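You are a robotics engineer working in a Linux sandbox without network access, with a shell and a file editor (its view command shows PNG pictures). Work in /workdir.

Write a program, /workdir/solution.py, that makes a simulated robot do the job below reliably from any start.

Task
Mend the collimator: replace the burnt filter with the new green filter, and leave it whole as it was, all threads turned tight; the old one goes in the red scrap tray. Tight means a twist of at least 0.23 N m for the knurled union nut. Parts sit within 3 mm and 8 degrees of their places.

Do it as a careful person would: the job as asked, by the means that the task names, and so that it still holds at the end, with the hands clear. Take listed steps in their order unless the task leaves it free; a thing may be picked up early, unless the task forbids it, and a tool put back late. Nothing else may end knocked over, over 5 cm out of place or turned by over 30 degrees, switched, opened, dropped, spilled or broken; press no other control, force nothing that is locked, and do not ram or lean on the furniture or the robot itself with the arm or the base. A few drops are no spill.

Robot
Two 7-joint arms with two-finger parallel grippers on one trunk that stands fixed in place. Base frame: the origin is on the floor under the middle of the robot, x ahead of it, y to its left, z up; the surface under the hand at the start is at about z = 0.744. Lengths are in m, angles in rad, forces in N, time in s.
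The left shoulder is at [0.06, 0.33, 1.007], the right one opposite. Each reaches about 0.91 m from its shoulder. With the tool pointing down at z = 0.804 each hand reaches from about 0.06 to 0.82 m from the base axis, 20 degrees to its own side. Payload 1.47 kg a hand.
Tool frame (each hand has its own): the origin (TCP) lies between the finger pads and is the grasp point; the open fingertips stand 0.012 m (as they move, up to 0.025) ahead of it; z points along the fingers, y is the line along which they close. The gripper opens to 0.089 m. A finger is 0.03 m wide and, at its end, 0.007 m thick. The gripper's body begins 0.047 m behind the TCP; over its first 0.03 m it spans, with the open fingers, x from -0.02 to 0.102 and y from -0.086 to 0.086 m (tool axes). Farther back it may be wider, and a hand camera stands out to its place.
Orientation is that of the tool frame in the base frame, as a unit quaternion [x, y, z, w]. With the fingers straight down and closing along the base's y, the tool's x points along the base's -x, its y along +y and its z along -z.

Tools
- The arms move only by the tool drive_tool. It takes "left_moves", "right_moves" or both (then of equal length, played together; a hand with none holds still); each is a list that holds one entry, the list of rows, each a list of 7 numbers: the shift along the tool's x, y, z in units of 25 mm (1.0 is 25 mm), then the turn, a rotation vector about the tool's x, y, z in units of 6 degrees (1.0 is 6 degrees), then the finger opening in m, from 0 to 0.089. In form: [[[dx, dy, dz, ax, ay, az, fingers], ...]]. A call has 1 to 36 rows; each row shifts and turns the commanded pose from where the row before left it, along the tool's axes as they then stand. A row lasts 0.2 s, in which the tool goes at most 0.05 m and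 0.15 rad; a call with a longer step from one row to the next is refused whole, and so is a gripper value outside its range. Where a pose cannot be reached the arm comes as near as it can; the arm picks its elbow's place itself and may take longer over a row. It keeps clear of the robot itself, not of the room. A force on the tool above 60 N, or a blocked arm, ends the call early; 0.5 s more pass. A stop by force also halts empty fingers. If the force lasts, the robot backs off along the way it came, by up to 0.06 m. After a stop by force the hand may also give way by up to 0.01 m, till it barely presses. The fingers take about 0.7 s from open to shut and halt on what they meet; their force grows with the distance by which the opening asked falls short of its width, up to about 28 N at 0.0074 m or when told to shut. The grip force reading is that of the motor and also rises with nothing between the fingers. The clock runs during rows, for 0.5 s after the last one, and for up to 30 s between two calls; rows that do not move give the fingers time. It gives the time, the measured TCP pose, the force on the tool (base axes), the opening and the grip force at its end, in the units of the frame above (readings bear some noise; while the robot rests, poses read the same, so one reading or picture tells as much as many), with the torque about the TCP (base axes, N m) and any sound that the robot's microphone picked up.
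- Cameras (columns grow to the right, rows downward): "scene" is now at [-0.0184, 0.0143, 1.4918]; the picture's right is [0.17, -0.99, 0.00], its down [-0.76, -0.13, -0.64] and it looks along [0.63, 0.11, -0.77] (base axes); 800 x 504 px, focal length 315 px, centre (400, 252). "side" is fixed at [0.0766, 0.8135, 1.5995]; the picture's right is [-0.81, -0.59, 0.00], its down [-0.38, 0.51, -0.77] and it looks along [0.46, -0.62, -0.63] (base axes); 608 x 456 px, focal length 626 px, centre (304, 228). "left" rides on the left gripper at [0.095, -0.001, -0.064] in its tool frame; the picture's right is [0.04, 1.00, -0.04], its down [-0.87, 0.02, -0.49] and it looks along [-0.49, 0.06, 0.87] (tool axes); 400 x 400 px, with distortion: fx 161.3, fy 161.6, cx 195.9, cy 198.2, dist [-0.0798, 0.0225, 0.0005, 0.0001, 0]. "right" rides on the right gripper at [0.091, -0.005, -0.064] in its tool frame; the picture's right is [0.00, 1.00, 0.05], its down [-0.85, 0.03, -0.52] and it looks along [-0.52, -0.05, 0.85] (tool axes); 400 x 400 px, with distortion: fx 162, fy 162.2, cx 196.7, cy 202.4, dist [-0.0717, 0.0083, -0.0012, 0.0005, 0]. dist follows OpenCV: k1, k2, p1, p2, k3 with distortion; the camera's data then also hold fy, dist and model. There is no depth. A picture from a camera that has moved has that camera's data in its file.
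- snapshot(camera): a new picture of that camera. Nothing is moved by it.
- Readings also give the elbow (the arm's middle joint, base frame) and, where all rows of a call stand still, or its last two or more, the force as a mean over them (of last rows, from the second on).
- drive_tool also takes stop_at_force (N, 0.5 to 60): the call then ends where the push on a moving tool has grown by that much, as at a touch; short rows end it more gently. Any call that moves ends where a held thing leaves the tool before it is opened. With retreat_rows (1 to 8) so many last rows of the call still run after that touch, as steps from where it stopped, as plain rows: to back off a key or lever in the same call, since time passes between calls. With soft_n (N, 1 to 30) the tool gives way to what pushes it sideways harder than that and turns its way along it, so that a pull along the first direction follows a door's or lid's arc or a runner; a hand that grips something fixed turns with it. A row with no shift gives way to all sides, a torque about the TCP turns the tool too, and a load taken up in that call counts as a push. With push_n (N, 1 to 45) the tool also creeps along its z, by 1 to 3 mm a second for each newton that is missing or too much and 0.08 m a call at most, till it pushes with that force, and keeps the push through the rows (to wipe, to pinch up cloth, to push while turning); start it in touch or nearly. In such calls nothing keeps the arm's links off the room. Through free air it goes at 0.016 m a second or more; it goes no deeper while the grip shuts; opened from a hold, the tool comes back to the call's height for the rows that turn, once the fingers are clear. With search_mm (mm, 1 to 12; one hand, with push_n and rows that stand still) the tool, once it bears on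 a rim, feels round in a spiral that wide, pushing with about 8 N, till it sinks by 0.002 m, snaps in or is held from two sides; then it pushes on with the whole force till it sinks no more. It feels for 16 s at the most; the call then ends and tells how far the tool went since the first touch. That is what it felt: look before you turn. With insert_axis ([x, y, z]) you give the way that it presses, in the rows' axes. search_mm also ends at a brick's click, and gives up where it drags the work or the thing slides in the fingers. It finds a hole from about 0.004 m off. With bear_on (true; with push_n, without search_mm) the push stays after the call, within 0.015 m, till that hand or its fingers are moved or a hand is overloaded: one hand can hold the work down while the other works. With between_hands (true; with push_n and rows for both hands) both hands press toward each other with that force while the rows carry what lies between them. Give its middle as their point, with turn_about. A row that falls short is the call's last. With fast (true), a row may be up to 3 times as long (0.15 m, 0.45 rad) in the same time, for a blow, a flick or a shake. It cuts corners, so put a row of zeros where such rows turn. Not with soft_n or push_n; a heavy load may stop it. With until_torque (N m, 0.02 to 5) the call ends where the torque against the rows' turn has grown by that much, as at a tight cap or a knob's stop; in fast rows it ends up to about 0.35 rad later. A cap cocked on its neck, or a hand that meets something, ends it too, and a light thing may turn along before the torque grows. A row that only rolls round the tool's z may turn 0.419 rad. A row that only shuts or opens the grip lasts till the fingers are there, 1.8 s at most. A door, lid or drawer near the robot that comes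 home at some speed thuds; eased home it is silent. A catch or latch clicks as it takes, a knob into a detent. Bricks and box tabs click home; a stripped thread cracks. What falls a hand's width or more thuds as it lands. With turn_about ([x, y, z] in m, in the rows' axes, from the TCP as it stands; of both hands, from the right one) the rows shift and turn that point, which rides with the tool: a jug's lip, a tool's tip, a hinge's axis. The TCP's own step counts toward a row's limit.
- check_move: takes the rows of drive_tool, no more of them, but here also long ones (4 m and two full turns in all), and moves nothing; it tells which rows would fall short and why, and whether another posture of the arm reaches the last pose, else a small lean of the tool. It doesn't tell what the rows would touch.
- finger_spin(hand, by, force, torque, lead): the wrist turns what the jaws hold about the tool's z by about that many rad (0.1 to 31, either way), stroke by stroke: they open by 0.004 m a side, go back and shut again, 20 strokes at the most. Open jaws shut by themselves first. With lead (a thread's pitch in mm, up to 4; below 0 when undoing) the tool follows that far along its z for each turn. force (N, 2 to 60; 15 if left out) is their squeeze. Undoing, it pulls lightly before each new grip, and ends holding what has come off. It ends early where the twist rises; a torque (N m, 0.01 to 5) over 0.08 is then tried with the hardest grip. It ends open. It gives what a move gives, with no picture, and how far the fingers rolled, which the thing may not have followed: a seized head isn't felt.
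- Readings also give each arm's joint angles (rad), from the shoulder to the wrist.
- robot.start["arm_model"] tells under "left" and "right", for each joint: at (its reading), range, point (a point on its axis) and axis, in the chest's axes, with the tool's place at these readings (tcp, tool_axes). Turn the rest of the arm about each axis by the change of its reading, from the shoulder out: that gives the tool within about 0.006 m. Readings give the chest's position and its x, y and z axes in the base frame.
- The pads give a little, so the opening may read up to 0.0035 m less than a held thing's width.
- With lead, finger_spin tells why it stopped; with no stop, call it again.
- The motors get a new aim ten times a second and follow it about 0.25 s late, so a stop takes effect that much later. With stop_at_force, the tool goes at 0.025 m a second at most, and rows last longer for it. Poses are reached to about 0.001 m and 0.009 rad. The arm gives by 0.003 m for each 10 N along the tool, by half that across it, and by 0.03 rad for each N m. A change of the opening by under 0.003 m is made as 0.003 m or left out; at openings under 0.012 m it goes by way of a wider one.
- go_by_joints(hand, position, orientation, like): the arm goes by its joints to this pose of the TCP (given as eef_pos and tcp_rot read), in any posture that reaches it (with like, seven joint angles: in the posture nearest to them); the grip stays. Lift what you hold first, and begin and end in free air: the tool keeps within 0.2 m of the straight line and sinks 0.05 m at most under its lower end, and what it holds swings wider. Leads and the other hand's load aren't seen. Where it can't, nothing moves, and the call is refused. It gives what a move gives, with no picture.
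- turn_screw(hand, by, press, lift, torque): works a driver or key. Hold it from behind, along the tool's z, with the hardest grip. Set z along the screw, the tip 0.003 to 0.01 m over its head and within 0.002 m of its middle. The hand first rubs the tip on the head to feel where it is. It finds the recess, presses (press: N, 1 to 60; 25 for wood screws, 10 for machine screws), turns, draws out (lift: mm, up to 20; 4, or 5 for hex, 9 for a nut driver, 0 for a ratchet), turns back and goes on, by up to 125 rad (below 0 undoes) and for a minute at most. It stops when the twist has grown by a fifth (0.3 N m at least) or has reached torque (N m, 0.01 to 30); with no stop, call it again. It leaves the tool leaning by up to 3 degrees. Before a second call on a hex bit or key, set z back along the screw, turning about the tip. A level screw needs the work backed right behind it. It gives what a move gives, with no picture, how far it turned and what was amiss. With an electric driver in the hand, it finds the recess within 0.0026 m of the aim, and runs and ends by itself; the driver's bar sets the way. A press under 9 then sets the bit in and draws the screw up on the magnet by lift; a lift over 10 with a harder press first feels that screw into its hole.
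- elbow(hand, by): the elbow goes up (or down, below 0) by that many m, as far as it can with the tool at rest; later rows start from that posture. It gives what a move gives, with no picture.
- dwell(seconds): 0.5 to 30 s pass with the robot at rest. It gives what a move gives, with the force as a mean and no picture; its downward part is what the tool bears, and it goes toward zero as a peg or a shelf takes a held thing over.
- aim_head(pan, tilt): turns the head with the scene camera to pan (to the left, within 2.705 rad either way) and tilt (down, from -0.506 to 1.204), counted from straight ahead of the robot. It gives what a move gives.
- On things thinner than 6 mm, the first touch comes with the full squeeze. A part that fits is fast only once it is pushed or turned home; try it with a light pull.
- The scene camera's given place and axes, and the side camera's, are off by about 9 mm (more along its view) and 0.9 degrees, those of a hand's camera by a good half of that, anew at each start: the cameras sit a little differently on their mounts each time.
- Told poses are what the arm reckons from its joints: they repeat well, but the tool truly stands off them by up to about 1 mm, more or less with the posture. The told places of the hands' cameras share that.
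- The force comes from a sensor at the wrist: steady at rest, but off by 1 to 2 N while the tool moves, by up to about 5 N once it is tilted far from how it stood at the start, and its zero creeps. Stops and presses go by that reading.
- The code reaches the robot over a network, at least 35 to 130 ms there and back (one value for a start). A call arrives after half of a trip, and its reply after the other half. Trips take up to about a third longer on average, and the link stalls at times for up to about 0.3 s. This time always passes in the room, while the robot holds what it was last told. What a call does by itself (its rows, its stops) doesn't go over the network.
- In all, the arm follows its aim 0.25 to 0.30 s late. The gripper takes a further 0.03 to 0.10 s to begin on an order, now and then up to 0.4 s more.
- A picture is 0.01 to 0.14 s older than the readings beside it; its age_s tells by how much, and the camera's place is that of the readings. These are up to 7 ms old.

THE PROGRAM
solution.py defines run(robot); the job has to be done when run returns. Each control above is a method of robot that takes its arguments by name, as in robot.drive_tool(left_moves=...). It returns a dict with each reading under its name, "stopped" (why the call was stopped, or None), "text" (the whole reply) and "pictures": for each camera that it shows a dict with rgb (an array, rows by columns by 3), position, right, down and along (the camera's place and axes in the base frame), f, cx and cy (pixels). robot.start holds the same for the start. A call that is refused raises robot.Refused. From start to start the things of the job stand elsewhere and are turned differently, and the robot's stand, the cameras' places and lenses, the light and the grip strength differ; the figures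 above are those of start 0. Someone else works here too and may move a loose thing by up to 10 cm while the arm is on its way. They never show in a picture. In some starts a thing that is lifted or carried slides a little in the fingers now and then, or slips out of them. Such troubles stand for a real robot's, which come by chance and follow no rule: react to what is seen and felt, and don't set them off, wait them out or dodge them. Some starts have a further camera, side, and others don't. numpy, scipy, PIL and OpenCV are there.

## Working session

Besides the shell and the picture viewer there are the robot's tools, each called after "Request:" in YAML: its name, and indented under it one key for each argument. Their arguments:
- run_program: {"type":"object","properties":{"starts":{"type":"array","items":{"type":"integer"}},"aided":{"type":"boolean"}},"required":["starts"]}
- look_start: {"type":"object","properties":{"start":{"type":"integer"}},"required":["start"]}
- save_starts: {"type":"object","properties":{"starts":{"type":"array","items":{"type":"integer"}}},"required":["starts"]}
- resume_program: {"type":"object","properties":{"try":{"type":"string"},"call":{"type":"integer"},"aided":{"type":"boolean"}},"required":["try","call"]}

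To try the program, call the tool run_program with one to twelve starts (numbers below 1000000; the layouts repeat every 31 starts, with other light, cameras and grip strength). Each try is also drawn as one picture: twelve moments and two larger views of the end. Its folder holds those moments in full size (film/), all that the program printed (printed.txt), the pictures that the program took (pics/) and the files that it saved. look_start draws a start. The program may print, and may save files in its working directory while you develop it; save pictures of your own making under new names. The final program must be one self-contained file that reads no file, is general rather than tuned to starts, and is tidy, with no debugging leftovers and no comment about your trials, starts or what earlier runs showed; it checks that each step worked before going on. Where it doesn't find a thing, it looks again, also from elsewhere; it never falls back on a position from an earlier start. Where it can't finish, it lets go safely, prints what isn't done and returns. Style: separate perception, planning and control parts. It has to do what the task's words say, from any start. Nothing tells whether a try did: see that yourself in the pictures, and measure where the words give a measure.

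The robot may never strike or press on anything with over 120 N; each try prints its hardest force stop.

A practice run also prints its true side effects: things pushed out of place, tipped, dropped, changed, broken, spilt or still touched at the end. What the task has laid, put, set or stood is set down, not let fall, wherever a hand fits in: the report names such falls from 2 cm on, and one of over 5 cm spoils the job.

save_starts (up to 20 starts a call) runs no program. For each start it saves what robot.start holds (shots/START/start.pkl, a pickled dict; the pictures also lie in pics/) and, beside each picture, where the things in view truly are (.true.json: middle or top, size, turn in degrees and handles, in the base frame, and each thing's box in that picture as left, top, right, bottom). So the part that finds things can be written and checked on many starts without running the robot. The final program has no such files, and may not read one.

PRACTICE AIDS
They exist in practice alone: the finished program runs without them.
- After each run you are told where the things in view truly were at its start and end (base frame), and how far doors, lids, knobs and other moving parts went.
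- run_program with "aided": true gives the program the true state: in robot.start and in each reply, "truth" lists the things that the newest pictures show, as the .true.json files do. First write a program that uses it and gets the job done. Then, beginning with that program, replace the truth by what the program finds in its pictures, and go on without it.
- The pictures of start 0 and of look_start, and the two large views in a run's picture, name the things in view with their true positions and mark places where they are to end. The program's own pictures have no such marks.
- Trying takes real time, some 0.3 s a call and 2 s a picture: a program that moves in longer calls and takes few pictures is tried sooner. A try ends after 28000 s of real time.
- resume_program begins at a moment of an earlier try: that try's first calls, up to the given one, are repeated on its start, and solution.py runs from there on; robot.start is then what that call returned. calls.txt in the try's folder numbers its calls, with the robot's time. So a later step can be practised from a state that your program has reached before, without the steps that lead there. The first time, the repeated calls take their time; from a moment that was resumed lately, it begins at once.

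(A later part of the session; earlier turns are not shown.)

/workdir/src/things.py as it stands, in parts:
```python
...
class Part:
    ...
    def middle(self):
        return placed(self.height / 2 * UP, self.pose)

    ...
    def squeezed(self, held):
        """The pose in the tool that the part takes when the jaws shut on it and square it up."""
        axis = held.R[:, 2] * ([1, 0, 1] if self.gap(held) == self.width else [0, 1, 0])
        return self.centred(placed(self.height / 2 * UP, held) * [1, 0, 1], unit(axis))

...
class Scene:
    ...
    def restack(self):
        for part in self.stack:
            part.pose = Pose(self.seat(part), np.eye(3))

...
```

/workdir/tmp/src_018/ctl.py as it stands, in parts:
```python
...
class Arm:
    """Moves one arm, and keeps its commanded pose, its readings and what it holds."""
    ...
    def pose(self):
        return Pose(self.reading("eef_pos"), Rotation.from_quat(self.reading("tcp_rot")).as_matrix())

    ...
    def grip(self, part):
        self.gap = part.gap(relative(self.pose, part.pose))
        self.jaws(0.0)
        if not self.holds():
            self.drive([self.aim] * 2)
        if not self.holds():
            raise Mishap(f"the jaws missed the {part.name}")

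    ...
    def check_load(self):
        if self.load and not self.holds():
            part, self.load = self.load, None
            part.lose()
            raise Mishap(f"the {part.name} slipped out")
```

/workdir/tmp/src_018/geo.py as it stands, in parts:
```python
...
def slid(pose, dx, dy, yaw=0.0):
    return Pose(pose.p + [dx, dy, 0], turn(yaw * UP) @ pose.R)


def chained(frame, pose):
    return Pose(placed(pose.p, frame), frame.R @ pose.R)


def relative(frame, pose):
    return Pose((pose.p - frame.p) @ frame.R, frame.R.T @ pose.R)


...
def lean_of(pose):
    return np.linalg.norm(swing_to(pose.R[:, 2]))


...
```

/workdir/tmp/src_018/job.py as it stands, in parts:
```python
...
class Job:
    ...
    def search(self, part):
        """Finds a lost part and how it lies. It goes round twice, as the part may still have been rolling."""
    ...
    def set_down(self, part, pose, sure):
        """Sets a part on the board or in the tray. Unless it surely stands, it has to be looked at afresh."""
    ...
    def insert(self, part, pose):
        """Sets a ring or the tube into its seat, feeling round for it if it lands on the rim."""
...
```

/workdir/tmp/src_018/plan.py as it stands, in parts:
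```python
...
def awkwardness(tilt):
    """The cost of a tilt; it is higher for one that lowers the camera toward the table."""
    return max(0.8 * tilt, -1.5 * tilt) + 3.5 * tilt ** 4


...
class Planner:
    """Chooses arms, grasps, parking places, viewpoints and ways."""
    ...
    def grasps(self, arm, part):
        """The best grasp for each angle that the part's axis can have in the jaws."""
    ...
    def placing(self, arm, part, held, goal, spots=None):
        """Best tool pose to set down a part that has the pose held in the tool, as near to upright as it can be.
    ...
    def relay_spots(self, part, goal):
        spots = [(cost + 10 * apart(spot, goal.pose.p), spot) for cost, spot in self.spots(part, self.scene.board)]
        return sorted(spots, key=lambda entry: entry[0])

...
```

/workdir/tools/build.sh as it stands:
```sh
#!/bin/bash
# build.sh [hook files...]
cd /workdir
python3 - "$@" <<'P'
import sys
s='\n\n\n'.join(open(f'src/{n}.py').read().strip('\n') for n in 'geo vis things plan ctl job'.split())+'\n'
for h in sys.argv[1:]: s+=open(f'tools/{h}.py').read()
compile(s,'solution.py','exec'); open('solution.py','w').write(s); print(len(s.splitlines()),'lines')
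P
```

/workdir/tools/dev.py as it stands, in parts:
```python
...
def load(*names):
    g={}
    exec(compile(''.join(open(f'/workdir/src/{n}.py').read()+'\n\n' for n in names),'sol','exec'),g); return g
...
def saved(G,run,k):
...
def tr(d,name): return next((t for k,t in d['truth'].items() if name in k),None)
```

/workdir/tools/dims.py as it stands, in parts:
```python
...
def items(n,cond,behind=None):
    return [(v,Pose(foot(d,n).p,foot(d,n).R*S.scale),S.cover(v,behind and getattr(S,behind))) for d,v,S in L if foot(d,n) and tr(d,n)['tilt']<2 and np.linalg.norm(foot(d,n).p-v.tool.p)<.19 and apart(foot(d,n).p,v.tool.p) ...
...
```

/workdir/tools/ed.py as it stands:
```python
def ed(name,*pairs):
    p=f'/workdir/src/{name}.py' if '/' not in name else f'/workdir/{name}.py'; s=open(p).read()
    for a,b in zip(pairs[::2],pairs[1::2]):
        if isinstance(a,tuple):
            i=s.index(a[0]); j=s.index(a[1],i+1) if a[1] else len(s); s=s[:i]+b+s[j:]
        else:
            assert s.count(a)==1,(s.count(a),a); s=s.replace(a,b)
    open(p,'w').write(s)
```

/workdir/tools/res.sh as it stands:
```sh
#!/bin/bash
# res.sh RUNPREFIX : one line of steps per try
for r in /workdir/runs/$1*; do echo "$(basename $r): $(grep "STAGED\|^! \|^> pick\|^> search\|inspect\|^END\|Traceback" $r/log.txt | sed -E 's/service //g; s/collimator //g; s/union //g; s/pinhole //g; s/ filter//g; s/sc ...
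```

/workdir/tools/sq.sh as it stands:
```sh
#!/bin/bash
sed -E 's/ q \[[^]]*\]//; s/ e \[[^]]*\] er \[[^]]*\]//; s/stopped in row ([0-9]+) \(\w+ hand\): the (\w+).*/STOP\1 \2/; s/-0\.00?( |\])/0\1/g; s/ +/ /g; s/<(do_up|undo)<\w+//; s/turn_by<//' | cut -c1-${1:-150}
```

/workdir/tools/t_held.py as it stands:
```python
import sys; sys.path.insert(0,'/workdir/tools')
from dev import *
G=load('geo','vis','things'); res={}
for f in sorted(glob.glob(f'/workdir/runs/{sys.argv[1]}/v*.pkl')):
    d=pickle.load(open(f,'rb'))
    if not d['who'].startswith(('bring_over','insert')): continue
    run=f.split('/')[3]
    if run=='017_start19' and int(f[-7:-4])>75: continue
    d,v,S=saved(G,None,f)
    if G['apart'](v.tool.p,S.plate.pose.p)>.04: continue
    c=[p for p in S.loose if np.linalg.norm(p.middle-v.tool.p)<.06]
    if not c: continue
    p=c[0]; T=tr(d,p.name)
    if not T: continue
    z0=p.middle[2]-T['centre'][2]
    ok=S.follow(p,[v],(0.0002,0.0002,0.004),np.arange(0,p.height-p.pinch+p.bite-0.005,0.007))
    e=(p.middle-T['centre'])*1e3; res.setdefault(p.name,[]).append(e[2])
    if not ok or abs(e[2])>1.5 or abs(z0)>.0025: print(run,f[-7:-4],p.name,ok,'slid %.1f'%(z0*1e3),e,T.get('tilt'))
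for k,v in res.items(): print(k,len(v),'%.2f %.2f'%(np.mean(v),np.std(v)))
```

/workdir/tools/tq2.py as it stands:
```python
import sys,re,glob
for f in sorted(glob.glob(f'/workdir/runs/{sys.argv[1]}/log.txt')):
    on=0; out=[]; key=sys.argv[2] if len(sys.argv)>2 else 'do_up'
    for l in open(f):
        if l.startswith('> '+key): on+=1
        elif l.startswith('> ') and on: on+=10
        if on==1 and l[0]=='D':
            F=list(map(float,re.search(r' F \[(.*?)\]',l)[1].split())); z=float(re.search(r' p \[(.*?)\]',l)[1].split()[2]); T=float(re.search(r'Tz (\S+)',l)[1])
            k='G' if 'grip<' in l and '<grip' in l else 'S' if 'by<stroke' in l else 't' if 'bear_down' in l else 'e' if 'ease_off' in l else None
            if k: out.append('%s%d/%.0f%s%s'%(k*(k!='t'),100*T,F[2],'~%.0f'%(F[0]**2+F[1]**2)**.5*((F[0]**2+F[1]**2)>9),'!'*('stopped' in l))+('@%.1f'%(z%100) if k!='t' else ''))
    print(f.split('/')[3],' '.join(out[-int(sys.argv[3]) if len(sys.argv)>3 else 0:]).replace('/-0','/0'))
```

```bash
cd /workdir && tools/res.sh 018 500; python3 tools/tq2.py '018_*' do_up 26 | sed 's/@[0-9.]* e/ e/g'| cut -c1-400;  python3 tools/tq2.py '018_*' undo | cut -c1-190; grep -B14 "doesn't sit" runs/018_start29/log.txt | tools/sq.sh 130
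```

```text
018_start19: ?green [.05 0/0] nut>b tube>b !(tube slipped out')) ?tube [.88 101/101] disc>b burnt>t green>s disc>s tube>s !(tube slipped out')) ?tube [.89 102/101] tube>s ?tube [.87 100/101] tube>s ?tube [.89 100/101] tube>s ?tube [.95 0/0] tube>s nut>s 941
018_start26: ?green [.07 0/0] nut>b tube>b disc>b burnt>t green>s disc>s tube>s nut>s 669
018_start27: ?green [.97 0/0] nut>b tube>b disc>b burnt>t green>s disc>s tube>s nut>s 821
018_start29: ?green [.07 0/0] nut>b tube>b disc>b burnt>t green>s !(green doesn't sit in its seat")) green>b green>s disc>s tube>s nut>s ?nut [.82 0/0] nut>s 986
018_start19 S1/0~4@17.6 G8/1@17.8 S4/0@17.3 S-3/0@17.1 G6/1@17.3 S5/0@16.9 S-5/0@16.6 G5/0@16.2 S1/0@15.8 S-26/0!@15.2 G7/0@15.6 37/6 41/10~5 38/13~5 39/16~4 43/18~3 37/16 47/14 49/13 e47/7 e40/4~5 e36/2~4 e32/3 e32/0~4 e32/0~4 e31/0@13.6
018_start26 S4/0@17.6 S1/0@17.2 S0/0@16.9 S-15/0!@16.8 17/5 20/8 17/14~3 20/18~4 23/17 26/17 27/19 28/19 28/17 28/16 28/19 34/17 37/17 33/16 37/17 35/16 e18/11 e4/6~3 e3/3 e2/0 e1/1 e-1/1@16.2
018_start27 S-1/0@16.0 S0/0@15.8 G-3/0@15.7 S-15/0!@15.5 14/5~4 16/8 18/13~8 19/15~4 21/18~6 22/18~3 24/17 25/20~3 26/18 26/18 26/20 64/20 e64/15 e49/12~4 e46/8 e30/4~4 e28/2~4 e28/2 e31/2 e28/1~3 e28/-2 e28/-3@15.1
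018_start29 S0/0@30.4 S4/0@30.0 S0/0@29.7 S-14/1!@29.5 G-1/3@29.9 14/8~3 15/14~5 18/16~3 19/17~4 21/15 23/16 26/14 28/16 30/14 32/14 33/14 33/13 33/13 33/13 41/12 e18/6 e15/2~4 e10/0~5 e10/0 e10/0 e11/0@28.1
018_start19 G-1/1~5@15.5 -4/6~3 -6/9 -8/14~5 -8/17~5 -26/15 -30/12~4 -25/13 -22/13 -16/12 -9/12 e-8/7@14.1 e-8/4@14.1 e-8/1~4@14.2 e-4/1@14.2 e-2/2@14.2 e-1/0@14.2 e-1/0@14.2 e0/0@14.2 S-2/0
018_start26 G0/0@16.4 -1/6 -1/12 0/16~4 -2/18~3 -28/19 -26/19 -21/18 -17/19 -11/20 -6/18 e-6/13@16.1 e-3/7@16.2 e-3/3@16.2 e-2/1~3@16.2 e-5/0@16.2 e-3/-2@16.2 e-4/-1@16.2 e-4/-1@16.2 S3/-1@1
018_start27 G0/0@14.8 1/6~4 -2/10 -3/13 -3/17~5 -28/19~5 -25/18 -20/18~4 -14/18 -9/18 -4/20 e1/14~4@14.7 e0/11@14.7 e0/6~6@14.7 e3/4@14.7 e2/1~5@14.7 e3/3@14.7 e4/0~4@14.7 e3/1@14.7 S4/0@14.
018_start29 G1/3@29.9 2/8~3 9/14~3 17/16~5 20/17~3 -18/12 -25/11 -31/8 -24/10 -18/8 -12/9 -6/8 e-4/2@27.6 e-3/1~4@27.6 e-3/0~4@27.6 e-5/0@27.6 S-4/1~4@27.8 S-4/0~4@28.2 S-3/0~4@28.5 S0/0@28.
D163 t287 r feel<touch_down<insert n18 p [558. 18.2 815.7] roll -0.01 tilt 0.17 F [-0.5 0.2 -0.1] Tz -0.02 w 25.2 STOP9 force
D164 t288 r feel<touch_down<insert n12 p [558. 18.3 815.7] roll -0.01 tilt 0.17 F [-0.3 0.2 -0.3] Tz -0.01 w 25.2 STOP4 force
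< over_seat 1.39
V35 call165 insert
 S follow green filter True share 0.62 moved [ 0. -0. 0.3] err [-0.5 -0.8 -0.2] lean 0/0
< over_seat 1.73
D166 t302 r insert n5 p [545.9 19.2 813.3] roll -0.04 tilt 0.17 F [ 0.7 -5.6 6.9] Tz -0.04 w 25.2 
< over_seat -0.66
D167 t303 r jaws<release<insert n1 p [545.8 19.1 813.3] roll -0.04 tilt 0.17 F [ 0. 0.4 -0.4] Tz -0.02 w 43.6 
D168 t304 r go<insert n3 p [543.4 23.5 849.8] roll -0.03 tilt 0.17 F [ 0. 0.4 -0.4] Tz -0.02 w 43.6 
D169 t306 r go<insert n2 p [545.4 20. 852. ] roll -0.02 tilt 0.16 F [-0.2 0.6 -0.5] Tz -0.02 w 43.6 
V36 call170 insert
 S track service stand False share 0.42 moved [0. 0. 0.] err [11.2 -1.2 -0.1] yaw -100.0
 S follow green filter True share 0.97 moved [-11.6 1.3 0. ] err [-0.5 0.1 0.1] lean 0/0
! deliver: Mishap("the green filter doesn't sit in its seat")
```

```bash
cd /workdir && cat > tools/rights.py <<'E'
"""each righting move: grasp tilt > set tilt, true lean before release, true lean after"""
import sys; sys.path.insert(0,'/workdir/tools')
from dev import *; import re
for f in sorted(glob.glob(f'/workdir/runs/{sys.argv[1]}/log.txt')):
    run=f.split('/')[3]; out=[]
    def T(v,n):
        try: t=tr(pickle.load(open(f'/workdir/runs/{run}/v{int(v):03d}.pkl','rb')),n); return t and t.get('tilt')
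        except FileNotFoundError: return None
    for blk in open(f).read().split('> pick ')[1:]:
        n=blk.split(' /')[0]; s=re.search(r'\nV(\d+) \S+ sight<',blk); l=re.search(r'\nV(\d+) \S+ lift',blk); b=re.findall(r'\nV(\d+) \S+ bring_over',blk); g=re.search(r'jaws<grip.*tilt (\S+).* w (\S+)',blk); r=re.search(r'jaws<release<set_down.*tilt (\S+)',blk)
        if s and b and r and l and (T(s[1],n) or 0)>10 and 'burnt' not in n:
            after=[T(v,n) for v in re.findall(r'\nV(\d+)',blk[r.start():])]; after=[a for a in after if a is not None]
            out.append('%s %s>%s lean %s,%s,%s->%s'%(n.split()[1],g[1],r[1],T(s[1],n),T(l[1],n),T(b[-1],n),after[-1:] and after[-1]))
    if out: print(run,' | '.join(out))
E
python3 tools/rights.py '01[3-8]_*' | cut -c1-330
```

```text
013_start19 tube 1.05>-0.55 lean 111,108,17->0 | nut -0.44>1.10 lean 180,180,91->90
013_start20 disc 1.05>-0.50 lean 90,90,1->0 | tube -0.30>1.10 lean 123,124,43->100 | tube 0.00>1.10 lean 100,100,37->101 | tube -0.00>1.10 lean 101,100,37->101 | tube 0.00>1.10 lean 101,101,38->101 | tube -0.00>1.10 lean 101,101,37->101 | tube 0.00>1.10 lean 101,100,37->100 | tube 0.00>1.10 lean 100,100,37->101 | tube 0.00>1.10 
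015_start1 tube 0.90>-0.60 lean 101,100,14->0 | nut 0.00>0.25 lean 16,16,2->0
015_start16 filter 0.75>-0.30 lean 16,16,73->90 | filter -0.31>0.75 lean 90,90,30->0 | tube 1.05>-0.61 lean 110,109,14->0
015_start21 tube -0.59>0.90 lean 101,100,15->0
015_start23 disc 0.75>-0.60 lean 180,179,103->0 | nut 0.60>-0.60 lean 90,90,21->0
015_start26 disc -0.00>-0.00 lean 93,92,91->90 | disc 0.30>-0.60 lean 90,90,38->0
015_start27 nut -0.45>0.75 lean 90,90,22->0
015_start28 nut -0.61>0.75 lean 180,180,102->90 | nut -0.15>0.90 lean 90,90,30->0
015_start30 filter -0.45>0.75 lean 90,90,24->0
017_start29 tube -0.00>-0.00 lean 101,100,101->101 | tube 0.15>0.30 lean 100,100,92->101 | tube 0.15>0.29 lean 100,100,92->100 | tube -0.00>0.15 lean 100,100,92->100 | tube -0.00>0.15 lean 100,100,92->100 | tube 1.05>-0.68 lean 100,100,1->0
018_start19 tube -0.00>0.15 lean 101,100,92->101 | tube 0.15>0.00 lean 101,100,92->101 | tube 1.05>-0.69 lean 101,100,1->0
```

```bash
cd /workdir && export OMP_NUM_THREADS=1 OPENBLAS_NUM_THREADS=1 && V=$(grep -A3 "^> pick collimator tube / service stand" runs/018_start19/log.txt | grep -E "^V.*sight<reach" | sed -n '2,4p' | sed -E 's/^V([0-9]+).*/\1/'); echo $V; cat > tools/why.py <<'E'
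"""why.py run view part : the planner's options"""
import sys; sys.path.insert(0,'/workdir/tools')
from dev import *
G=load('geo','vis','things','plan','ctl'); globals().update({k:v for k,v in G.items() if k[0]!='_'})
class R: start=pickle.load(open('/workdir/shots/0/start.pkl','rb'))
d,v,S=saved(G,sys.argv[1],int(sys.argv[2])); part=[p for p in S.parts if sys.argv[3] in p.name][0]; arms=[Arm(R,s) for s in ('right','left')]; P=Planner(S,arms)
print(part.middle,'axis',part.pose.R[:,2],'board',S.board.pose.p,[(p.name[:5],p.middle[:2]) for p in S.loose if p is not part])
for arm in arms:
    o=[]
    for c,g in P.grasps(arm,part):
        held=part.squeezed(relative(g,part.pose)); pl=P.placing(arm,part,held,S.board,P.relay_spots(part,S.plate))
        if pl.pose: o.append((c+pl.cost+awkwardness(np.arcsin(g.R[2,0])),'%.2f(%.1f)>%.2f(%.1f) l%.0f'%(np.arcsin(g.R[2,0]),c,np.arcsin(pl.pose.R[2,0]),pl.cost,np.degrees(lean_of(chained(pl.pose,held))))))
    o.sort(); print(arm.side,' | '.join('%.0f: %s'%x for x in o[:2]+[x for x in o[2:] if int(x[1].split('l')[-1])<45][:3]))
E
for v in $V; do python3 tools/why.py 018_start19 $v tube; done
```

```text
56 63 70
[0.57 0.23 0.75] axis [ 0.95 -0.23 -0.21] board [0.57 0.23 0.73] [('burnt', array([ 0.58, -0.12])), ('union', array([0.62, 0.24]))]
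right 25: 0.45(1.7)>0.60(22.5) l94 | 25: -0.45(1.8)>-0.60(22.6) l94
left 21: 0.00(0.9)>0.15(20.0) l93 | 21: 0.15(1.0)>0.30(20.1) l93
[0.54 0.18 0.75] axis [-0.49  0.85 -0.18] board [0.57 0.23 0.73] [('burnt', array([ 0.58, -0.12])), ('union', array([0.62, 0.24]))]
right 21: -0.15(0.1)>0.00(20.8) l109 | 21: 0.15(0.0)>0.30(21.0) l92
left 19: 0.15(0.0)>0.00(19.0) l92 | 19: 0.00(0.0)>-0.15(19.2) l92 | 20: -0.45(9.1)>1.05(10.4) l14 | 29: 0.75(20.0)>-0.75(7.5) l15 | 39: 0.90(30.0)>-0.75(6.3) l6
[0.54 0.18 0.75] axis [-0.94  0.31 -0.17] board [0.57 0.23 0.73] [('burnt', array([ 0.58, -0.12])), ('union', array([0.62, 0.24]))]
right 12: 1.05(2.0)>-0.69(4.7) l0 | 13: 0.75(3.3)>-0.75(7.7) l14 | 13: 0.90(3.4)>-0.75(6.4) l5 | 14: -0.60(3.6)>0.90(8.7) l14 | 15: -0.45(3.3)>1.05(10.8) l14
left 12: 1.05(1.9)>-0.69(4.7) l0 | 12: 0.75(3.3)>-0.75(7.1) l14 | 13: 0.90(3.4)>-0.60(6.2) l14
```

```bash
cd /workdir && tools/res.sh '015_start1 ' 400; tools/res.sh 015_start1 400 | head -1; awk '/STAGED drop union/{f=1} f' runs/015_start1/log.txt | grep -v "^V\|^D.*\(go<\|touch_down\)\|track" | tools/sq.sh 120 | head -32
```

```text
015_start1: ?green [.93 0/0] nut>b tube>b DROP ?tube [.79 100/101] disc>b burnt>t green>s disc>s tube>s ?tube [.87 0/0] tube>s nut>s DROP ?nut [.67 14/16] tube>b tube>s nut>s nut>s 787
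NOTES.md: 
pics: 
runs: 
shots: 
solution.py: 
src: 
start0: 
tmp: 
tools: 
015_start1: ?green [.93 0/0] nut>b tube>b DROP ?tube [.79 100/101] disc>b burnt>t green>s disc>s tube>s ?tube [.87 0/0] tube>s nut>s DROP ?nut [.67 14/16] tube>b tube>s nut>s nut>s 787
STAGED drop union nut [547.7 168.4 798.6]
D217 t378 l jaws<release<travel<bring_over n1 p [549. 167.7 827.2] roll 0.04 tilt 0.00 F [ 0. -0.3 0. ] Tz -0.01 w 49.5 
! deliver: Mishap('staged union nut')
> back_off 
D218 t379 l jaws<release<back_off n1 p [549. 167.7 827.2] roll 0.04 tilt 0 F [-0.2 -0.4 0.3] Tz 0.00 w 67.7 
D219 t381 l feel<back_off n3 p [548.7 168. 839.9] roll 0.04 tilt 0.00 F [ 0. -0.5 0. ] Tz 0.00 w 67.7 
> take_stock 
 S follow collimator tube True share 0.89 moved [ 0.6 -0.2 2.5] err [0.1 0.9 2.3] lean 0/0
> search union nut
 S inspect union nut True share 0.67 moved None err [ 0. 0.1 -1.1] lean 14/16
> pick collimator tube / service board
D241 t414 l feel<reach_round n10 p [621.6 -32. 835.6] roll -0.53 tilt 0 F [ 0.1 -0.1 0.3] Tz 0.01 w 30.4 
D242 t415 l jaws<grip n1 p [621.8 -31.9 836.4] roll -0.53 tilt 0 F [-0.3 0.1 0. ] Tz -0.01 w 13.2 
 S follow collimator tube True share 0.84 moved [-0.3 -0.5 0. ] err [-0.3 1. -0.2] lean 0/0
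D244 t416 l feel<lift n5 p [621.9 -32.2 856.1] roll -0.53 tilt 0 F [-0.2 -0.1 -0.9] Tz 0.00 w 13.2 
> deliver collimator tube / service board / service board
D250 t427 l jaws<release<set_down n1 p [652.9 160.3 784.6] roll -1.09 tilt 0 F [-0.2 -0.4 0.2] Tz 0.00 w 30.7 
 S follow collimator tube True share 0.98 moved [0.3 0.3 0. ] err [ 0.1 1.8 -0.9] lean 0/0
> pick collimator tube / service stand
 S follow collimator tube True share 0.98 moved [-0.1 0.5 0. ] err [ 0. 2.3 -0.9] lean 0/0
 S follow union nut True share 0.63 moved [-1.4 1. 0. ] err [-1.4 1.1 -1.1] lean 14/16
D256 t433 l feel<reach_round n10 p [653.9 159.8 782.6] roll -1.09 tilt 0 F [-0.2 -0.3 0.1] Tz 0.01 w 30.7 
D257 t434 l reach_round n1 p [652.7 161. 782.6] roll -1.10 tilt 0 F [ 0. -0.4 0.1] Tz 0.01 w 30.7 
D258 t435 l jaws<grip n1 p [652.7 160.4 782.6] roll -1.10 tilt 0.01 F [ 0.2 -0.2 -0.1] Tz 0.00 w 13.2 
 S follow collimator tube True share 1.00 moved [-0.2 -0.4 0. ] err [-0.5 1.8 -0.9] lean 0/0
D260 t437 l feel<lift n5 p [652.8 160.2 802.8] roll -1.11 tilt 0.01 F [-0.1 -0.2 -0.9] Tz 0.00 w 13.2 
> deliver collimator tube / service stand / service stand
 S follow collimator tube True share 0.95 moved [-0. 0. -0.5] err [-0.4 1.8 -1.4] lean 0/0
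< over_seat -1.49
< over_seat -1.49
< over_seat -1.49
D265 t447 l jaws<release<insert n1 p [621.2 -31.9 834.2] roll -0.52 tilt 0.00 F [0. 0. 0.2] Tz 0.00 w 30.7 grep: NOTES.md/log.txt: Not a directory
grep: pics/log.txt: No such file or directory
grep: runs/log.txt: No such file or directory
grep: shots/log.txt: No such file or directory
grep: solution.py/log.txt: Not a directory
grep: src/log.txt: No such file or directory
grep: start0/log.txt: No such file or directory
grep: tmp/log.txt: No such file or directory
grep: tools/log.txt: No such file or directory
```

```bash
cd /workdir && PYTHONPATH=tools python3 - <<'E'
from ed import ed
ed('things','(miss > 0.0025))','(miss > 0.0033))')
ed('job','''            arm.check_load()
        if not -0.004 <''','''            arm.check_load()
            scene.plate.pose = slid(scene.plate.pose, *(part.pose.p - scene.plate.pose.p)[:2])
            scene.restack()
        if not -0.004 <''',
'''feeling round for it if it lands on the rim."""''','''feeling round for it if it lands on the rim, which may drag the stand."""''')
E
tools/build.sh hook
```

```text
1833 lines
```

Request:
run_program:
  starts: [100,101,102,103,104,105,106,107,108,109,110,111]
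  aided: true

```text
start 100: the program ran to its end; ended at 468 s after 265 calls; force stops 0; side effects: none; picture: runs/019_start100/film.png
truly, at the start (base frame, m): collimator service stand middle [0.597, 0.017, 0.769], turned -88.0 degrees; green filter middle [0.623, 0.21, 0.764], turned -78.0 degrees; brass collimator tube middle [0.597, 0.017, 0.84], turned -88.0 degrees; knurled union nut middle [0.597, 0.017, 0.803], turned -88.0 degrees; red scrap tray top [0.646, -0.148, 0.753], turned 97.0 degrees; crystallising dish middle [0.516, -0.103, 0.764], turned -131.0 degrees; reagent jar middle [0.502, -0.296, 0.803], turned -116.0 degrees; red scrap tray middle [0.646, -0.148, 0.763], turned -83.0 degrees; lab bottle middle [0.555, 0.412, 0.82], turned 119.0 degrees; service board middle [0.64, 0.166, 0.753], turned -89.0 degrees
truly, at the end (base frame, m): collimator service stand middle [0.597, 0.018, 0.769], turned -88.0 degrees; green filter middle [0.597, 0.017, 0.793], turned -79.0 degrees; blue pinhole disc middle [0.597, 0.017, 0.805], turned -88.0 degrees; brass collimator tube middle [0.597, 0.017, 0.84], turned -81.0 degrees; knurled union nut middle [0.597, 0.018, 0.803], turned 161.0 degrees; burnt filter middle [0.65, -0.145, 0.761], turned -120.0 degrees; red scrap tray top [0.646, -0.148, 0.753], turned 97.0 degrees; lab bottle middle [0.555, 0.412, 0.82], turned 119.0 degrees; reagent jar middle [0.502, -0.296, 0.803], turned -116.0 degrees; lint-free cloth middle [0.716, -0.524, 0.86], its own corners [[0.816, -0.58, 0.86], [0.774, -0.429, 0.861], [0.622, -0.469, 0.862], [0.664, -0.62, 0.86]], 100% lying open

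start 101: the program ran to its end; ended at 399 s after 236 calls; force stops 0; side effects: none; picture: runs/019_start101/film.png
truly, at the start (base frame, m): collimator service stand middle [0.648, -0.056, 0.761], turned -67.0 degrees; green filter middle [0.54, 0.112, 0.757], turned -100.0 degrees; brass collimator tube middle [0.648, -0.056, 0.829], turned -67.0 degrees; knurled union nut middle [0.648, -0.056, 0.795], turned -89.0 degrees; red scrap tray top [0.628, -0.211, 0.746], turned 105.0 degrees; red scrap tray middle [0.628, -0.211, 0.755], turned -75.0 degrees; service board middle [0.599, 0.122, 0.746], turned -68.0 degrees; crystallising dish middle [0.463, -0.054, 0.757], turned -104.0 degrees; lint-free cloth middle [0.735, -0.559, 0.853], its own corners [[0.836, -0.613, 0.853], [0.79, -0.463, 0.854], [0.639, -0.506, 0.855], [0.685, -0.656, 0.854]], 100% lying open
truly, at the end (base frame, m): collimator service stand middle [0.645, -0.058, 0.761], turned -68.0 degrees; green filter middle [0.645, -0.057, 0.784], turned -51.0 degrees; brass collimator tube middle [0.646, -0.057, 0.829], turned 172.0 degrees; knurled union nut middle [0.645, -0.058, 0.794], turned -100.0 degrees; burnt filter middle [0.627, -0.211, 0.753], turned -131.0 degrees; red scrap tray top [0.628, -0.211, 0.746], turned 105.0 degrees

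start 102: the program ran to its end; ended at 416 s after 243 calls; force stops 0; side effects: none; picture: runs/019_start102/film.png
truly, at the start (base frame, m): collimator service stand middle [0.589, 0.13, 0.755], turned -106.0 degrees; green filter middle [0.636, 0.268, 0.75], turned -122.0 degrees; brass collimator tube middle [0.589, 0.13, 0.827], turned -106.0 degrees; knurled union nut middle [0.589, 0.13, 0.79], turned -106.0 degrees; red scrap tray top [0.631, -0.031, 0.739], turned 67.0 degrees; red scrap tray middle [0.631, -0.031, 0.75], turned -113.0 degrees; crystallising dish middle [0.389, 0.093, 0.75], turned -83.0 degrees; service board middle [0.57, 0.304, 0.738], turned -90.0 degrees; lint-free cloth middle [0.686, -0.395, 0.845], its own corners [[0.787, -0.45, 0.845], [0.742, -0.299, 0.846], [0.591, -0.341, 0.847], [0.635, -0.492, 0.846]], 100% lying open; lab beaker middle [0.475, 0.526, 0.782], turned 48.0 degrees
truly, at the end (base frame, m): collimator service stand middle [0.589, 0.13, 0.755], turned -106.0 degrees; green filter middle [0.589, 0.13, 0.779], turned -68.0 degrees; blue pinhole disc middle [0.59, 0.131, 0.791], turned -106.0 degrees; brass collimator tube middle [0.59, 0.13, 0.827], turned 151.0 degrees; knurled union nut middle [0.589, 0.13, 0.79], turned -29.0 degrees; burnt filter middle [0.632, -0.029, 0.747], turned -117.0 degrees; red scrap tray top [0.631, -0.031, 0.739], turned 67.0 degrees; lab beaker middle [0.475, 0.526, 0.782], turned 48.0 degrees; lint-free cloth middle [0.686, -0.395, 0.845], its own corners [[0.787, -0.45, 0.845], [0.742, -0.299, 0.846], [0.591, -0.341, 0.847], [0.635, -0.492, 0.846]], 100% lying open; service board middle [0.57, 0.304, 0.738], turned -90.0 degrees

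start 103: the program ran to its end; ended at 416 s after 243 calls; force stops 0; side effects: none; picture: runs/019_start103/film.png
truly, at the start (base frame, m): collimator service stand middle [0.592, -0.1, 0.752], turned -85.0 degrees; green filter middle [0.589, 0.003, 0.748], turned 117.0 degrees; brass collimator tube middle [0.592, -0.1, 0.822], turned -85.0 degrees; knurled union nut middle [0.592, -0.1, 0.786], turned -85.0 degrees; red scrap tray top [0.57, -0.248, 0.737], turned 113.0 degrees; wash bottle middle [0.409, -0.479, 0.837], turned -82.0 degrees; red scrap tray middle [0.57, -0.248, 0.747], turned -67.0 degrees; crystallising dish middle [0.406, -0.137, 0.749], turned -50.0 degrees; service board middle [0.573, 0.065, 0.737], turned -78.0 degrees; lint-free cloth middle [0.673, -0.626, 0.843], its own corners [[0.77, -0.687, 0.843], [0.735, -0.534, 0.844], [0.581, -0.566, 0.845], [0.616, -0.719, 0.844]], 100% lying open
truly, at the end (base frame, m): collimator service stand middle [0.592, -0.1, 0.752], turned -85.0 degrees; green filter middle [0.592, -0.1, 0.776], turned 39.0 degrees; brass collimator tube middle [0.591, -0.1, 0.822], turned -85.0 degrees; knurled union nut middle [0.592, -0.1, 0.786], turned -177.0 degrees; burnt filter middle [0.569, -0.246, 0.744], turned -64.0 degrees; red scrap tray top [0.57, -0.248, 0.737], turned 113.0 degrees; wash bottle middle [0.409, -0.479, 0.837], turned -82.0 degrees; red scrap tray middle [0.57, -0.248, 0.747], turned -67.0 degrees; crystallising dish middle [0.406, -0.137, 0.749], turned -50.0 degrees

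start 104: the program ran to its end; ended at 382 s after 228 calls; force stops 0; side effects: none; picture: runs/019_start104/film.png
truly, at the start (base frame, m): collimator service stand middle [0.638, -0.016, 0.755], turned -93.0 degrees; green filter middle [0.572, 0.199, 0.75], turned -124.0 degrees; brass collimator tube middle [0.638, -0.016, 0.824], turned -93.0 degrees; knurled union nut middle [0.638, -0.016, 0.789], turned 15.0 degrees; red scrap tray top [0.517, -0.214, 0.739], turned 56.0 degrees; solvent bottle middle [0.479, 0.357, 0.841], turned 81.0 degrees; crystallising dish middle [0.41, -0.054, 0.752], turned -76.0 degrees; service board middle [0.623, 0.153, 0.739], turned -102.0 degrees; red scrap tray middle [0.517, -0.214, 0.749], turned -124.0 degrees; conical flask middle [0.371, -0.446, 0.808], turned -73.0 degrees
truly, at the end (base frame, m): collimator service stand middle [0.638, -0.016, 0.755], turned -93.0 degrees; green filter middle [0.638, -0.016, 0.778], turned -158.0 degrees; blue pinhole disc middle [0.638, -0.017, 0.79], turned -92.0 degrees; brass collimator tube middle [0.638, -0.017, 0.824], turned -93.0 degrees; knurled union nut middle [0.638, -0.016, 0.788], turned 159.0 degrees; burnt filter middle [0.52, -0.214, 0.747], turned -94.0 degrees; red scrap tray top [0.517, -0.214, 0.739], turned 56.0 degrees; solvent bottle middle [0.479, 0.357, 0.841], turned 81.0 degrees; conical flask middle [0.371, -0.446, 0.808], turned -73.0 degrees; lint-free cloth middle [0.604, -0.565, 0.846], its own corners [[0.693, -0.637, 0.846], [0.677, -0.481, 0.847], [0.52, -0.494, 0.848], [0.536, -0.65, 0.847]], 100% lying open; red scrap tray middle [0.517, -0.214, 0.749], turned -124.0 degrees

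start 105: the program ran to its end; ended at 430 s after 254 calls; force stops 0; side effects: none; picture: runs/019_start105/film.png
truly, at the start (base frame, m): collimator service stand middle [0.683, -0.053, 0.768], turned -93.0 degrees; green filter middle [0.536, 0.152, 0.764], turned 2.0 degrees; brass collimator tube middle [0.683, -0.053, 0.837], turned -93.0 degrees; knurled union nut middle [0.683, -0.053, 0.801], turned -93.0 degrees; red scrap tray top [0.598, -0.192, 0.753], turned 77.0 degrees; crystallising dish middle [0.436, -0.022, 0.764], turned -48.0 degrees; service board middle [0.581, 0.109, 0.752], turned -95.0 degrees; reagent jar middle [0.518, 0.318, 0.804], turned -41.0 degrees; red scrap tray middle [0.598, -0.192, 0.763], turned -103.0 degrees; long-stemmed green ball middle [0.658, -0.388, 0.801], turned -178.0 degrees
truly, at the end (base frame, m): collimator service stand middle [0.682, -0.054, 0.768], turned -93.0 degrees; green filter middle [0.682, -0.054, 0.791], turned 100.0 degrees; brass collimator tube middle [0.683, -0.055, 0.837], turned -93.0 degrees; knurled union nut middle [0.682, -0.054, 0.801], turned -35.0 degrees; burnt filter middle [0.598, -0.193, 0.76], turned -171.0 degrees; red scrap tray top [0.598, -0.192, 0.753], turned 77.0 degrees; reagent jar middle [0.518, 0.318, 0.804], turned -41.0 degrees; lint-free cloth middle [0.598, -0.59, 0.859], its own corners [[0.689, -0.66, 0.859], [0.668, -0.504, 0.86], [0.512, -0.522, 0.861], [0.533, -0.678, 0.86]], 100% lying open; long-stemmed green ball middle [0.658, -0.388, 0.801], turned -178.0 degrees

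start 106: the program ran to its end; ended at 441 s after 272 calls; force stops 0; side effects: none; picture: runs/019_start106/film.png
truly, at the start (base frame, m): collimator service stand middle [0.678, -0.041, 0.768], turned -53.0 degrees; green filter middle [0.676, 0.121, 0.764], turned -58.0 degrees; brass collimator tube middle [0.678, -0.041, 0.835], turned -53.0 degrees; knurled union nut middle [0.678, -0.041, 0.801], turned -53.0 degrees; red scrap tray top [0.584, -0.158, 0.753], turned 81.0 degrees; long-stemmed green ball middle [0.467, -0.313, 0.804], turned -80.0 degrees; crystallising dish middle [0.46, -0.11, 0.765], turned -132.0 degrees; service board middle [0.642, 0.138, 0.753], turned -92.0 degrees; red scrap tray middle [0.584, -0.158, 0.762], turned -99.0 degrees
truly, at the end (base frame, m): collimator service stand middle [0.677, -0.042, 0.768], turned -53.0 degrees; green filter middle [0.676, -0.042, 0.791], turned -2.0 degrees; blue pinhole disc middle [0.677, -0.042, 0.802], turned 16.0 degrees; brass collimator tube middle [0.677, -0.041, 0.835], turned 1.0 degrees; knurled union nut middle [0.677, -0.042, 0.801], turned -34.0 degrees; burnt filter middle [0.586, -0.159, 0.76], turned -48.0 degrees; red scrap tray top [0.584, -0.158, 0.753], turned 81.0 degrees; long-stemmed green ball middle [0.467, -0.313, 0.804], turned -80.0 degrees; lint-free cloth middle [0.631, -0.549, 0.86], its own corners [[0.721, -0.619, 0.86], [0.702, -0.463, 0.861], [0.545, -0.48, 0.862], [0.564, -0.636, 0.86]], 100% lying open

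start 107: the program ran to its end; ended at 467 s after 276 calls; force stops 0; side effects: none; picture: runs/019_start107/film.png
truly, at the start (base frame, m): collimator service stand middle [0.674, -0.05, 0.757], turned -107.0 degrees; green filter middle [0.604, 0.177, 0.752], turned 42.0 degrees; brass collimator tube middle [0.674, -0.05, 0.832], turned -107.0 degrees; knurled union nut middle [0.674, -0.05, 0.793], turned -107.0 degrees; red scrap tray top [0.636, -0.2, 0.74], turned 86.0 degrees; lab bottle middle [0.592, 0.344, 0.807], turned 77.0 degrees; crystallising dish middle [0.519, -0.06, 0.75], turned -79.0 degrees; service board middle [0.658, 0.135, 0.74], turned -103.0 degrees; red scrap tray middle [0.636, -0.2, 0.749], turned -94.0 degrees
truly, at the end (base frame, m): collimator service stand middle [0.674, -0.049, 0.757], turned -107.0 degrees; green filter middle [0.674, -0.049, 0.782], turned 60.0 degrees; blue pinhole disc middle [0.675, -0.049, 0.795], turned -124.0 degrees; brass collimator tube middle [0.675, -0.048, 0.832], turned -92.0 degrees; knurled union nut middle [0.674, -0.049, 0.793], turned 2.0 degrees; burnt filter middle [0.634, -0.197, 0.748], turned -153.0 degrees; red scrap tray top [0.636, -0.2, 0.74], turned 86.0 degrees; lab bottle middle [0.592, 0.344, 0.807], turned 77.0 degrees; lint-free cloth middle [0.653, -0.592, 0.847], its own corners [[0.741, -0.664, 0.847], [0.725, -0.508, 0.848], [0.569, -0.522, 0.849], [0.585, -0.678, 0.847]], 100% lying open

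start 108: the program ran to its end; ended at 569 s after 322 calls; force stops 0; side effects: none; picture: runs/019_start108/film.png
truly, at the start (base frame, m): collimator service stand middle [0.707, -0.052, 0.763], turned -111.0 degrees; green filter middle [0.497, 0.157, 0.755], turned -137.0 degrees; brass collimator tube middle [0.707, -0.052, 0.83], turned -111.0 degrees; knurled union nut middle [0.707, -0.052, 0.795], turned -111.0 degrees; red scrap tray top [0.635, -0.246, 0.749], turned 91.0 degrees; service board middle [0.591, 0.123, 0.749], turned -88.0 degrees; crystallising dish middle [0.439, -0.139, 0.76], turned -151.0 degrees; red scrap tray middle [0.635, -0.246, 0.76], turned -89.0 degrees
truly, at the end (base frame, m): collimator service stand middle [0.701, -0.055, 0.763], turned -112.0 degrees; green filter middle [0.701, -0.055, 0.786], turned 29.0 degrees; blue pinhole disc middle [0.702, -0.055, 0.797], turned -103.0 degrees; brass collimator tube middle [0.702, -0.055, 0.83], turned -106.0 degrees; knurled union nut middle [0.701, -0.055, 0.795], turned -28.0 degrees; burnt filter middle [0.636, -0.247, 0.756], turned 148.0 degrees; red scrap tray top [0.635, -0.246, 0.749], turned 91.0 degrees; crystallising dish middle [0.439, -0.139, 0.76], turned -151.0 degrees; lint-free cloth middle [0.668, -0.588, 0.856], its own corners [[0.765, -0.649, 0.856], [0.729, -0.496, 0.857], [0.576, -0.529, 0.858], [0.612, -0.682, 0.856]], 100% lying open
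Trying again: the collimator tube slipped out.

start 109: the program ran to its end; ended at 461 s after 271 calls; force stops 0; side effects: none; picture: runs/019_start109/film.png
truly, at the start (base frame, m): collimator service stand middle [0.63, 0.076, 0.75], turned -87.0 degrees; green filter middle [0.578, 0.165, 0.74], turned -72.0 degrees; brass collimator tube middle [0.63, 0.076, 0.819], turned -87.0 degrees; knurled union nut middle [0.63, 0.076, 0.784], turned -87.0 degrees; red scrap tray top [0.641, -0.067, 0.735], turned 100.0 degrees; crystallising dish middle [0.488, 0.042, 0.746], turned -95.0 degrees; lab beaker middle [0.416, 0.413, 0.778], turned 30.0 degrees; red scrap tray middle [0.641, -0.067, 0.745], turned -80.0 degrees; service board middle [0.635, 0.255, 0.735], turned -84.0 degrees
truly, at the end (base frame, m): collimator service stand middle [0.63, 0.076, 0.75], turned -87.0 degrees; green filter middle [0.63, 0.076, 0.774], turned 4.0 degrees; blue pinhole disc middle [0.63, 0.076, 0.785], turned -137.0 degrees; brass collimator tube middle [0.63, 0.076, 0.819], turned -138.0 degrees; knurled union nut middle [0.63, 0.076, 0.784], turned 160.0 degrees; burnt filter middle [0.64, -0.055, 0.742], turned -147.0 degrees; red scrap tray top [0.641, -0.067, 0.735], turned 100.0 degrees; lab beaker middle [0.416, 0.413, 0.778], turned 30.0 degrees

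start 110: the program ran to its end; ended at 477 s after 286 calls; force stops 0; side effects: none; picture: runs/019_start110/film.png
truly, at the start (base frame, m): collimator service stand middle [0.701, 0.075, 0.761], turned -62.0 degrees; green filter middle [0.718, 0.195, 0.757], turned -22.0 degrees; brass collimator tube middle [0.701, 0.075, 0.826], turned -62.0 degrees; knurled union nut middle [0.701, 0.075, 0.792], turned -62.0 degrees; red scrap tray top [0.719, -0.102, 0.746], turned 96.0 degrees; long-stemmed green ball middle [0.545, -0.069, 0.796], turned -61.0 degrees; crystallising dish middle [0.54, 0.038, 0.757], turned -99.0 degrees; service board middle [0.678, 0.252, 0.746], turned -87.0 degrees
truly, at the end (base frame, m): collimator service stand middle [0.701, 0.077, 0.761], turned -62.0 degrees; green filter middle [0.702, 0.077, 0.783], turned 37.0 degrees; blue pinhole disc middle [0.702, 0.077, 0.794], turned -81.0 degrees; brass collimator tube middle [0.702, 0.077, 0.826], turned -65.0 degrees; knurled union nut middle [0.701, 0.077, 0.792], turned -1.0 degrees; burnt filter middle [0.72, -0.103, 0.753], turned -108.0 degrees; red scrap tray top [0.719, -0.102, 0.746], turned 96.0 degrees

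start 111: the program ran to its end; ended at 481 s after 281 calls; force stops 0; side effects: none; picture: runs/019_start111/film.png
truly, at the start (base frame, m): collimator service stand middle [0.709, 0.059, 0.753], turned -59.0 degrees; green filter middle [0.555, 0.195, 0.75], turned -176.0 degrees; brass collimator tube middle [0.709, 0.059, 0.821], turned -59.0 degrees; knurled union nut middle [0.709, 0.059, 0.786], turned -59.0 degrees; red scrap tray top [0.643, -0.162, 0.738], turned 52.0 degrees; service board middle [0.63, 0.223, 0.738], turned -86.0 degrees; crystallising dish middle [0.525, 0.028, 0.749], turned -112.0 degrees; red scrap tray middle [0.643, -0.162, 0.748], turned -128.0 degrees
truly, at the end (base frame, m): collimator service stand middle [0.707, 0.06, 0.753], turned -63.0 degrees; green filter middle [0.707, 0.06, 0.776], turned 88.0 degrees; blue pinhole disc middle [0.707, 0.059, 0.788], turned -63.0 degrees; brass collimator tube middle [0.707, 0.06, 0.821], turned -64.0 degrees; knurled union nut middle [0.707, 0.06, 0.786], turned -49.0 degrees; burnt filter middle [0.64, -0.164, 0.745], turned -11.0 degrees; red scrap tray top [0.643, -0.163, 0.738], turned 52.0 degrees
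```

```bash
cd /workdir; tools/res.sh 019 300 | sed 's/nut>b tube>b disc>b burnt>t/OPEN/; s/green>s disc>s tube>s nut>s/CLOSE/'; python3 tools/tq2.py '019_*' do_up 60 | sed -E 's/ e[-0-9].*//; s/.*(start[0-9]+).* (S\S+!)/\1 \2/; s/~[0-9]+//g' | cut -c1-200; grep -h "over_seat" runs/019*/log.txt | awk '{print $3}' | uniq | sort -n | awk '{a[NR]=$1} END{print a[1],a[2],a[3],a[int(NR/2)],a[NR-5],a[NR-2],a[NR-1],a[NR]}'; grep -c " insert n5" runs/019*/log.txt | paste -sd' ' | sed 's/runs.019_start//g; s/.log.txt//g'
```

```text
019_start100: ?green [.01 0/0] OPEN CLOSE 757
019_start101: ?green [.02 0/0] OPEN CLOSE 632
019_start102: ?green [.06 0/0] OPEN CLOSE 647
019_start103: ?green [.02 0/0] OPEN CLOSE 671
019_start104: ?green [.02 0/0] OPEN CLOSE 603
019_start105: ?green [.06 0/0] OPEN CLOSE 701
019_start106: ?green [.05 0/0] OPEN CLOSE 710
019_start107: ?green [.00 0/0] OPEN green>s ?nut [.77 0/0] CLOSE 690
019_start108: ?green [.03 26/28] nut>b tube>b !(tube slipped out')) ?tube [.86 0/0] disc>b burnt>t green>s ?green [.06 0/0] CLOSE 852
019_start109: ?green [.03 17/17] OPEN green>s ?green [.00 0/0] CLOSE 725
019_start110: ?green [.01 0/0] OPEN ?burnt [.00 0/0] green>s disc>s tube>s ?nut [.80 0/0] tube>s nut>s 791
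019_start111: ?green [.01 0/0] OPEN CLOSE 824
start100 S-13/0!@32.6 11/6 13/10 14/15 16/17 17/19 19/17 22/19 23/18 25/18 25/18 24/16 25/16 39/19
start101 S-10/0!@23.6 16/6 17/9 19/16 20/17 19/17 21/18 20/17 28/18 65/19
start102 S-16/0!@19.5 16/7 17/11 18/17 19/17 19/18 20/18 20/17 61/19
start103 S-15/-1!@16.0 19/6 20/12 19/16 36/16 50/16
start104 S-14/0!@18.9 16/6 18/10 17/14 18/16 19/16 46/15
start105 S-2/0!@33.0 11/5 11/9 10/14 9/15 13/16 14/15 15/16 14/17 18/15 15/17 23/14 26/12 37/10 37/9 49/8
start106 S-15/0!@31.2 16/5 18/7 19/12 21/16 23/17 24/17 23/19 24/17 23/19 68/20
start107 S-17/0!@23.8 19/5 22/8 21/13 22/16 20/17 31/16 39/13 43/11
start108 S-9/0!@24.8 14/6 13/8 17/13 17/16 18/16 22/18 24/16 26/16 28/18 28/17 27/18 28/17 51/17
start109 S-18/0!@14.0 19/6 19/10 22/16 22/16 22/18 22/19 39/17 63/18
start110 S-21/0!@22.3 16/5 16/9 16/13 16/16 20/17 22/17 28/13 33/11 32/8 32/8 30/6 27/5 22/6 17/4 14/3 12/3 22/3 41/3
start111 S-18/0!@14.7 21/5 22/9 22/13 22/15 22/17 64/18
-2.38 -2.03 -1.77 -0.31 1.16 2.18 2.25 2.55
100:0 101:0 102:1 103:0 104:1 105:0 106:0 107:0 108:0 109:0 110:0 111:0
```

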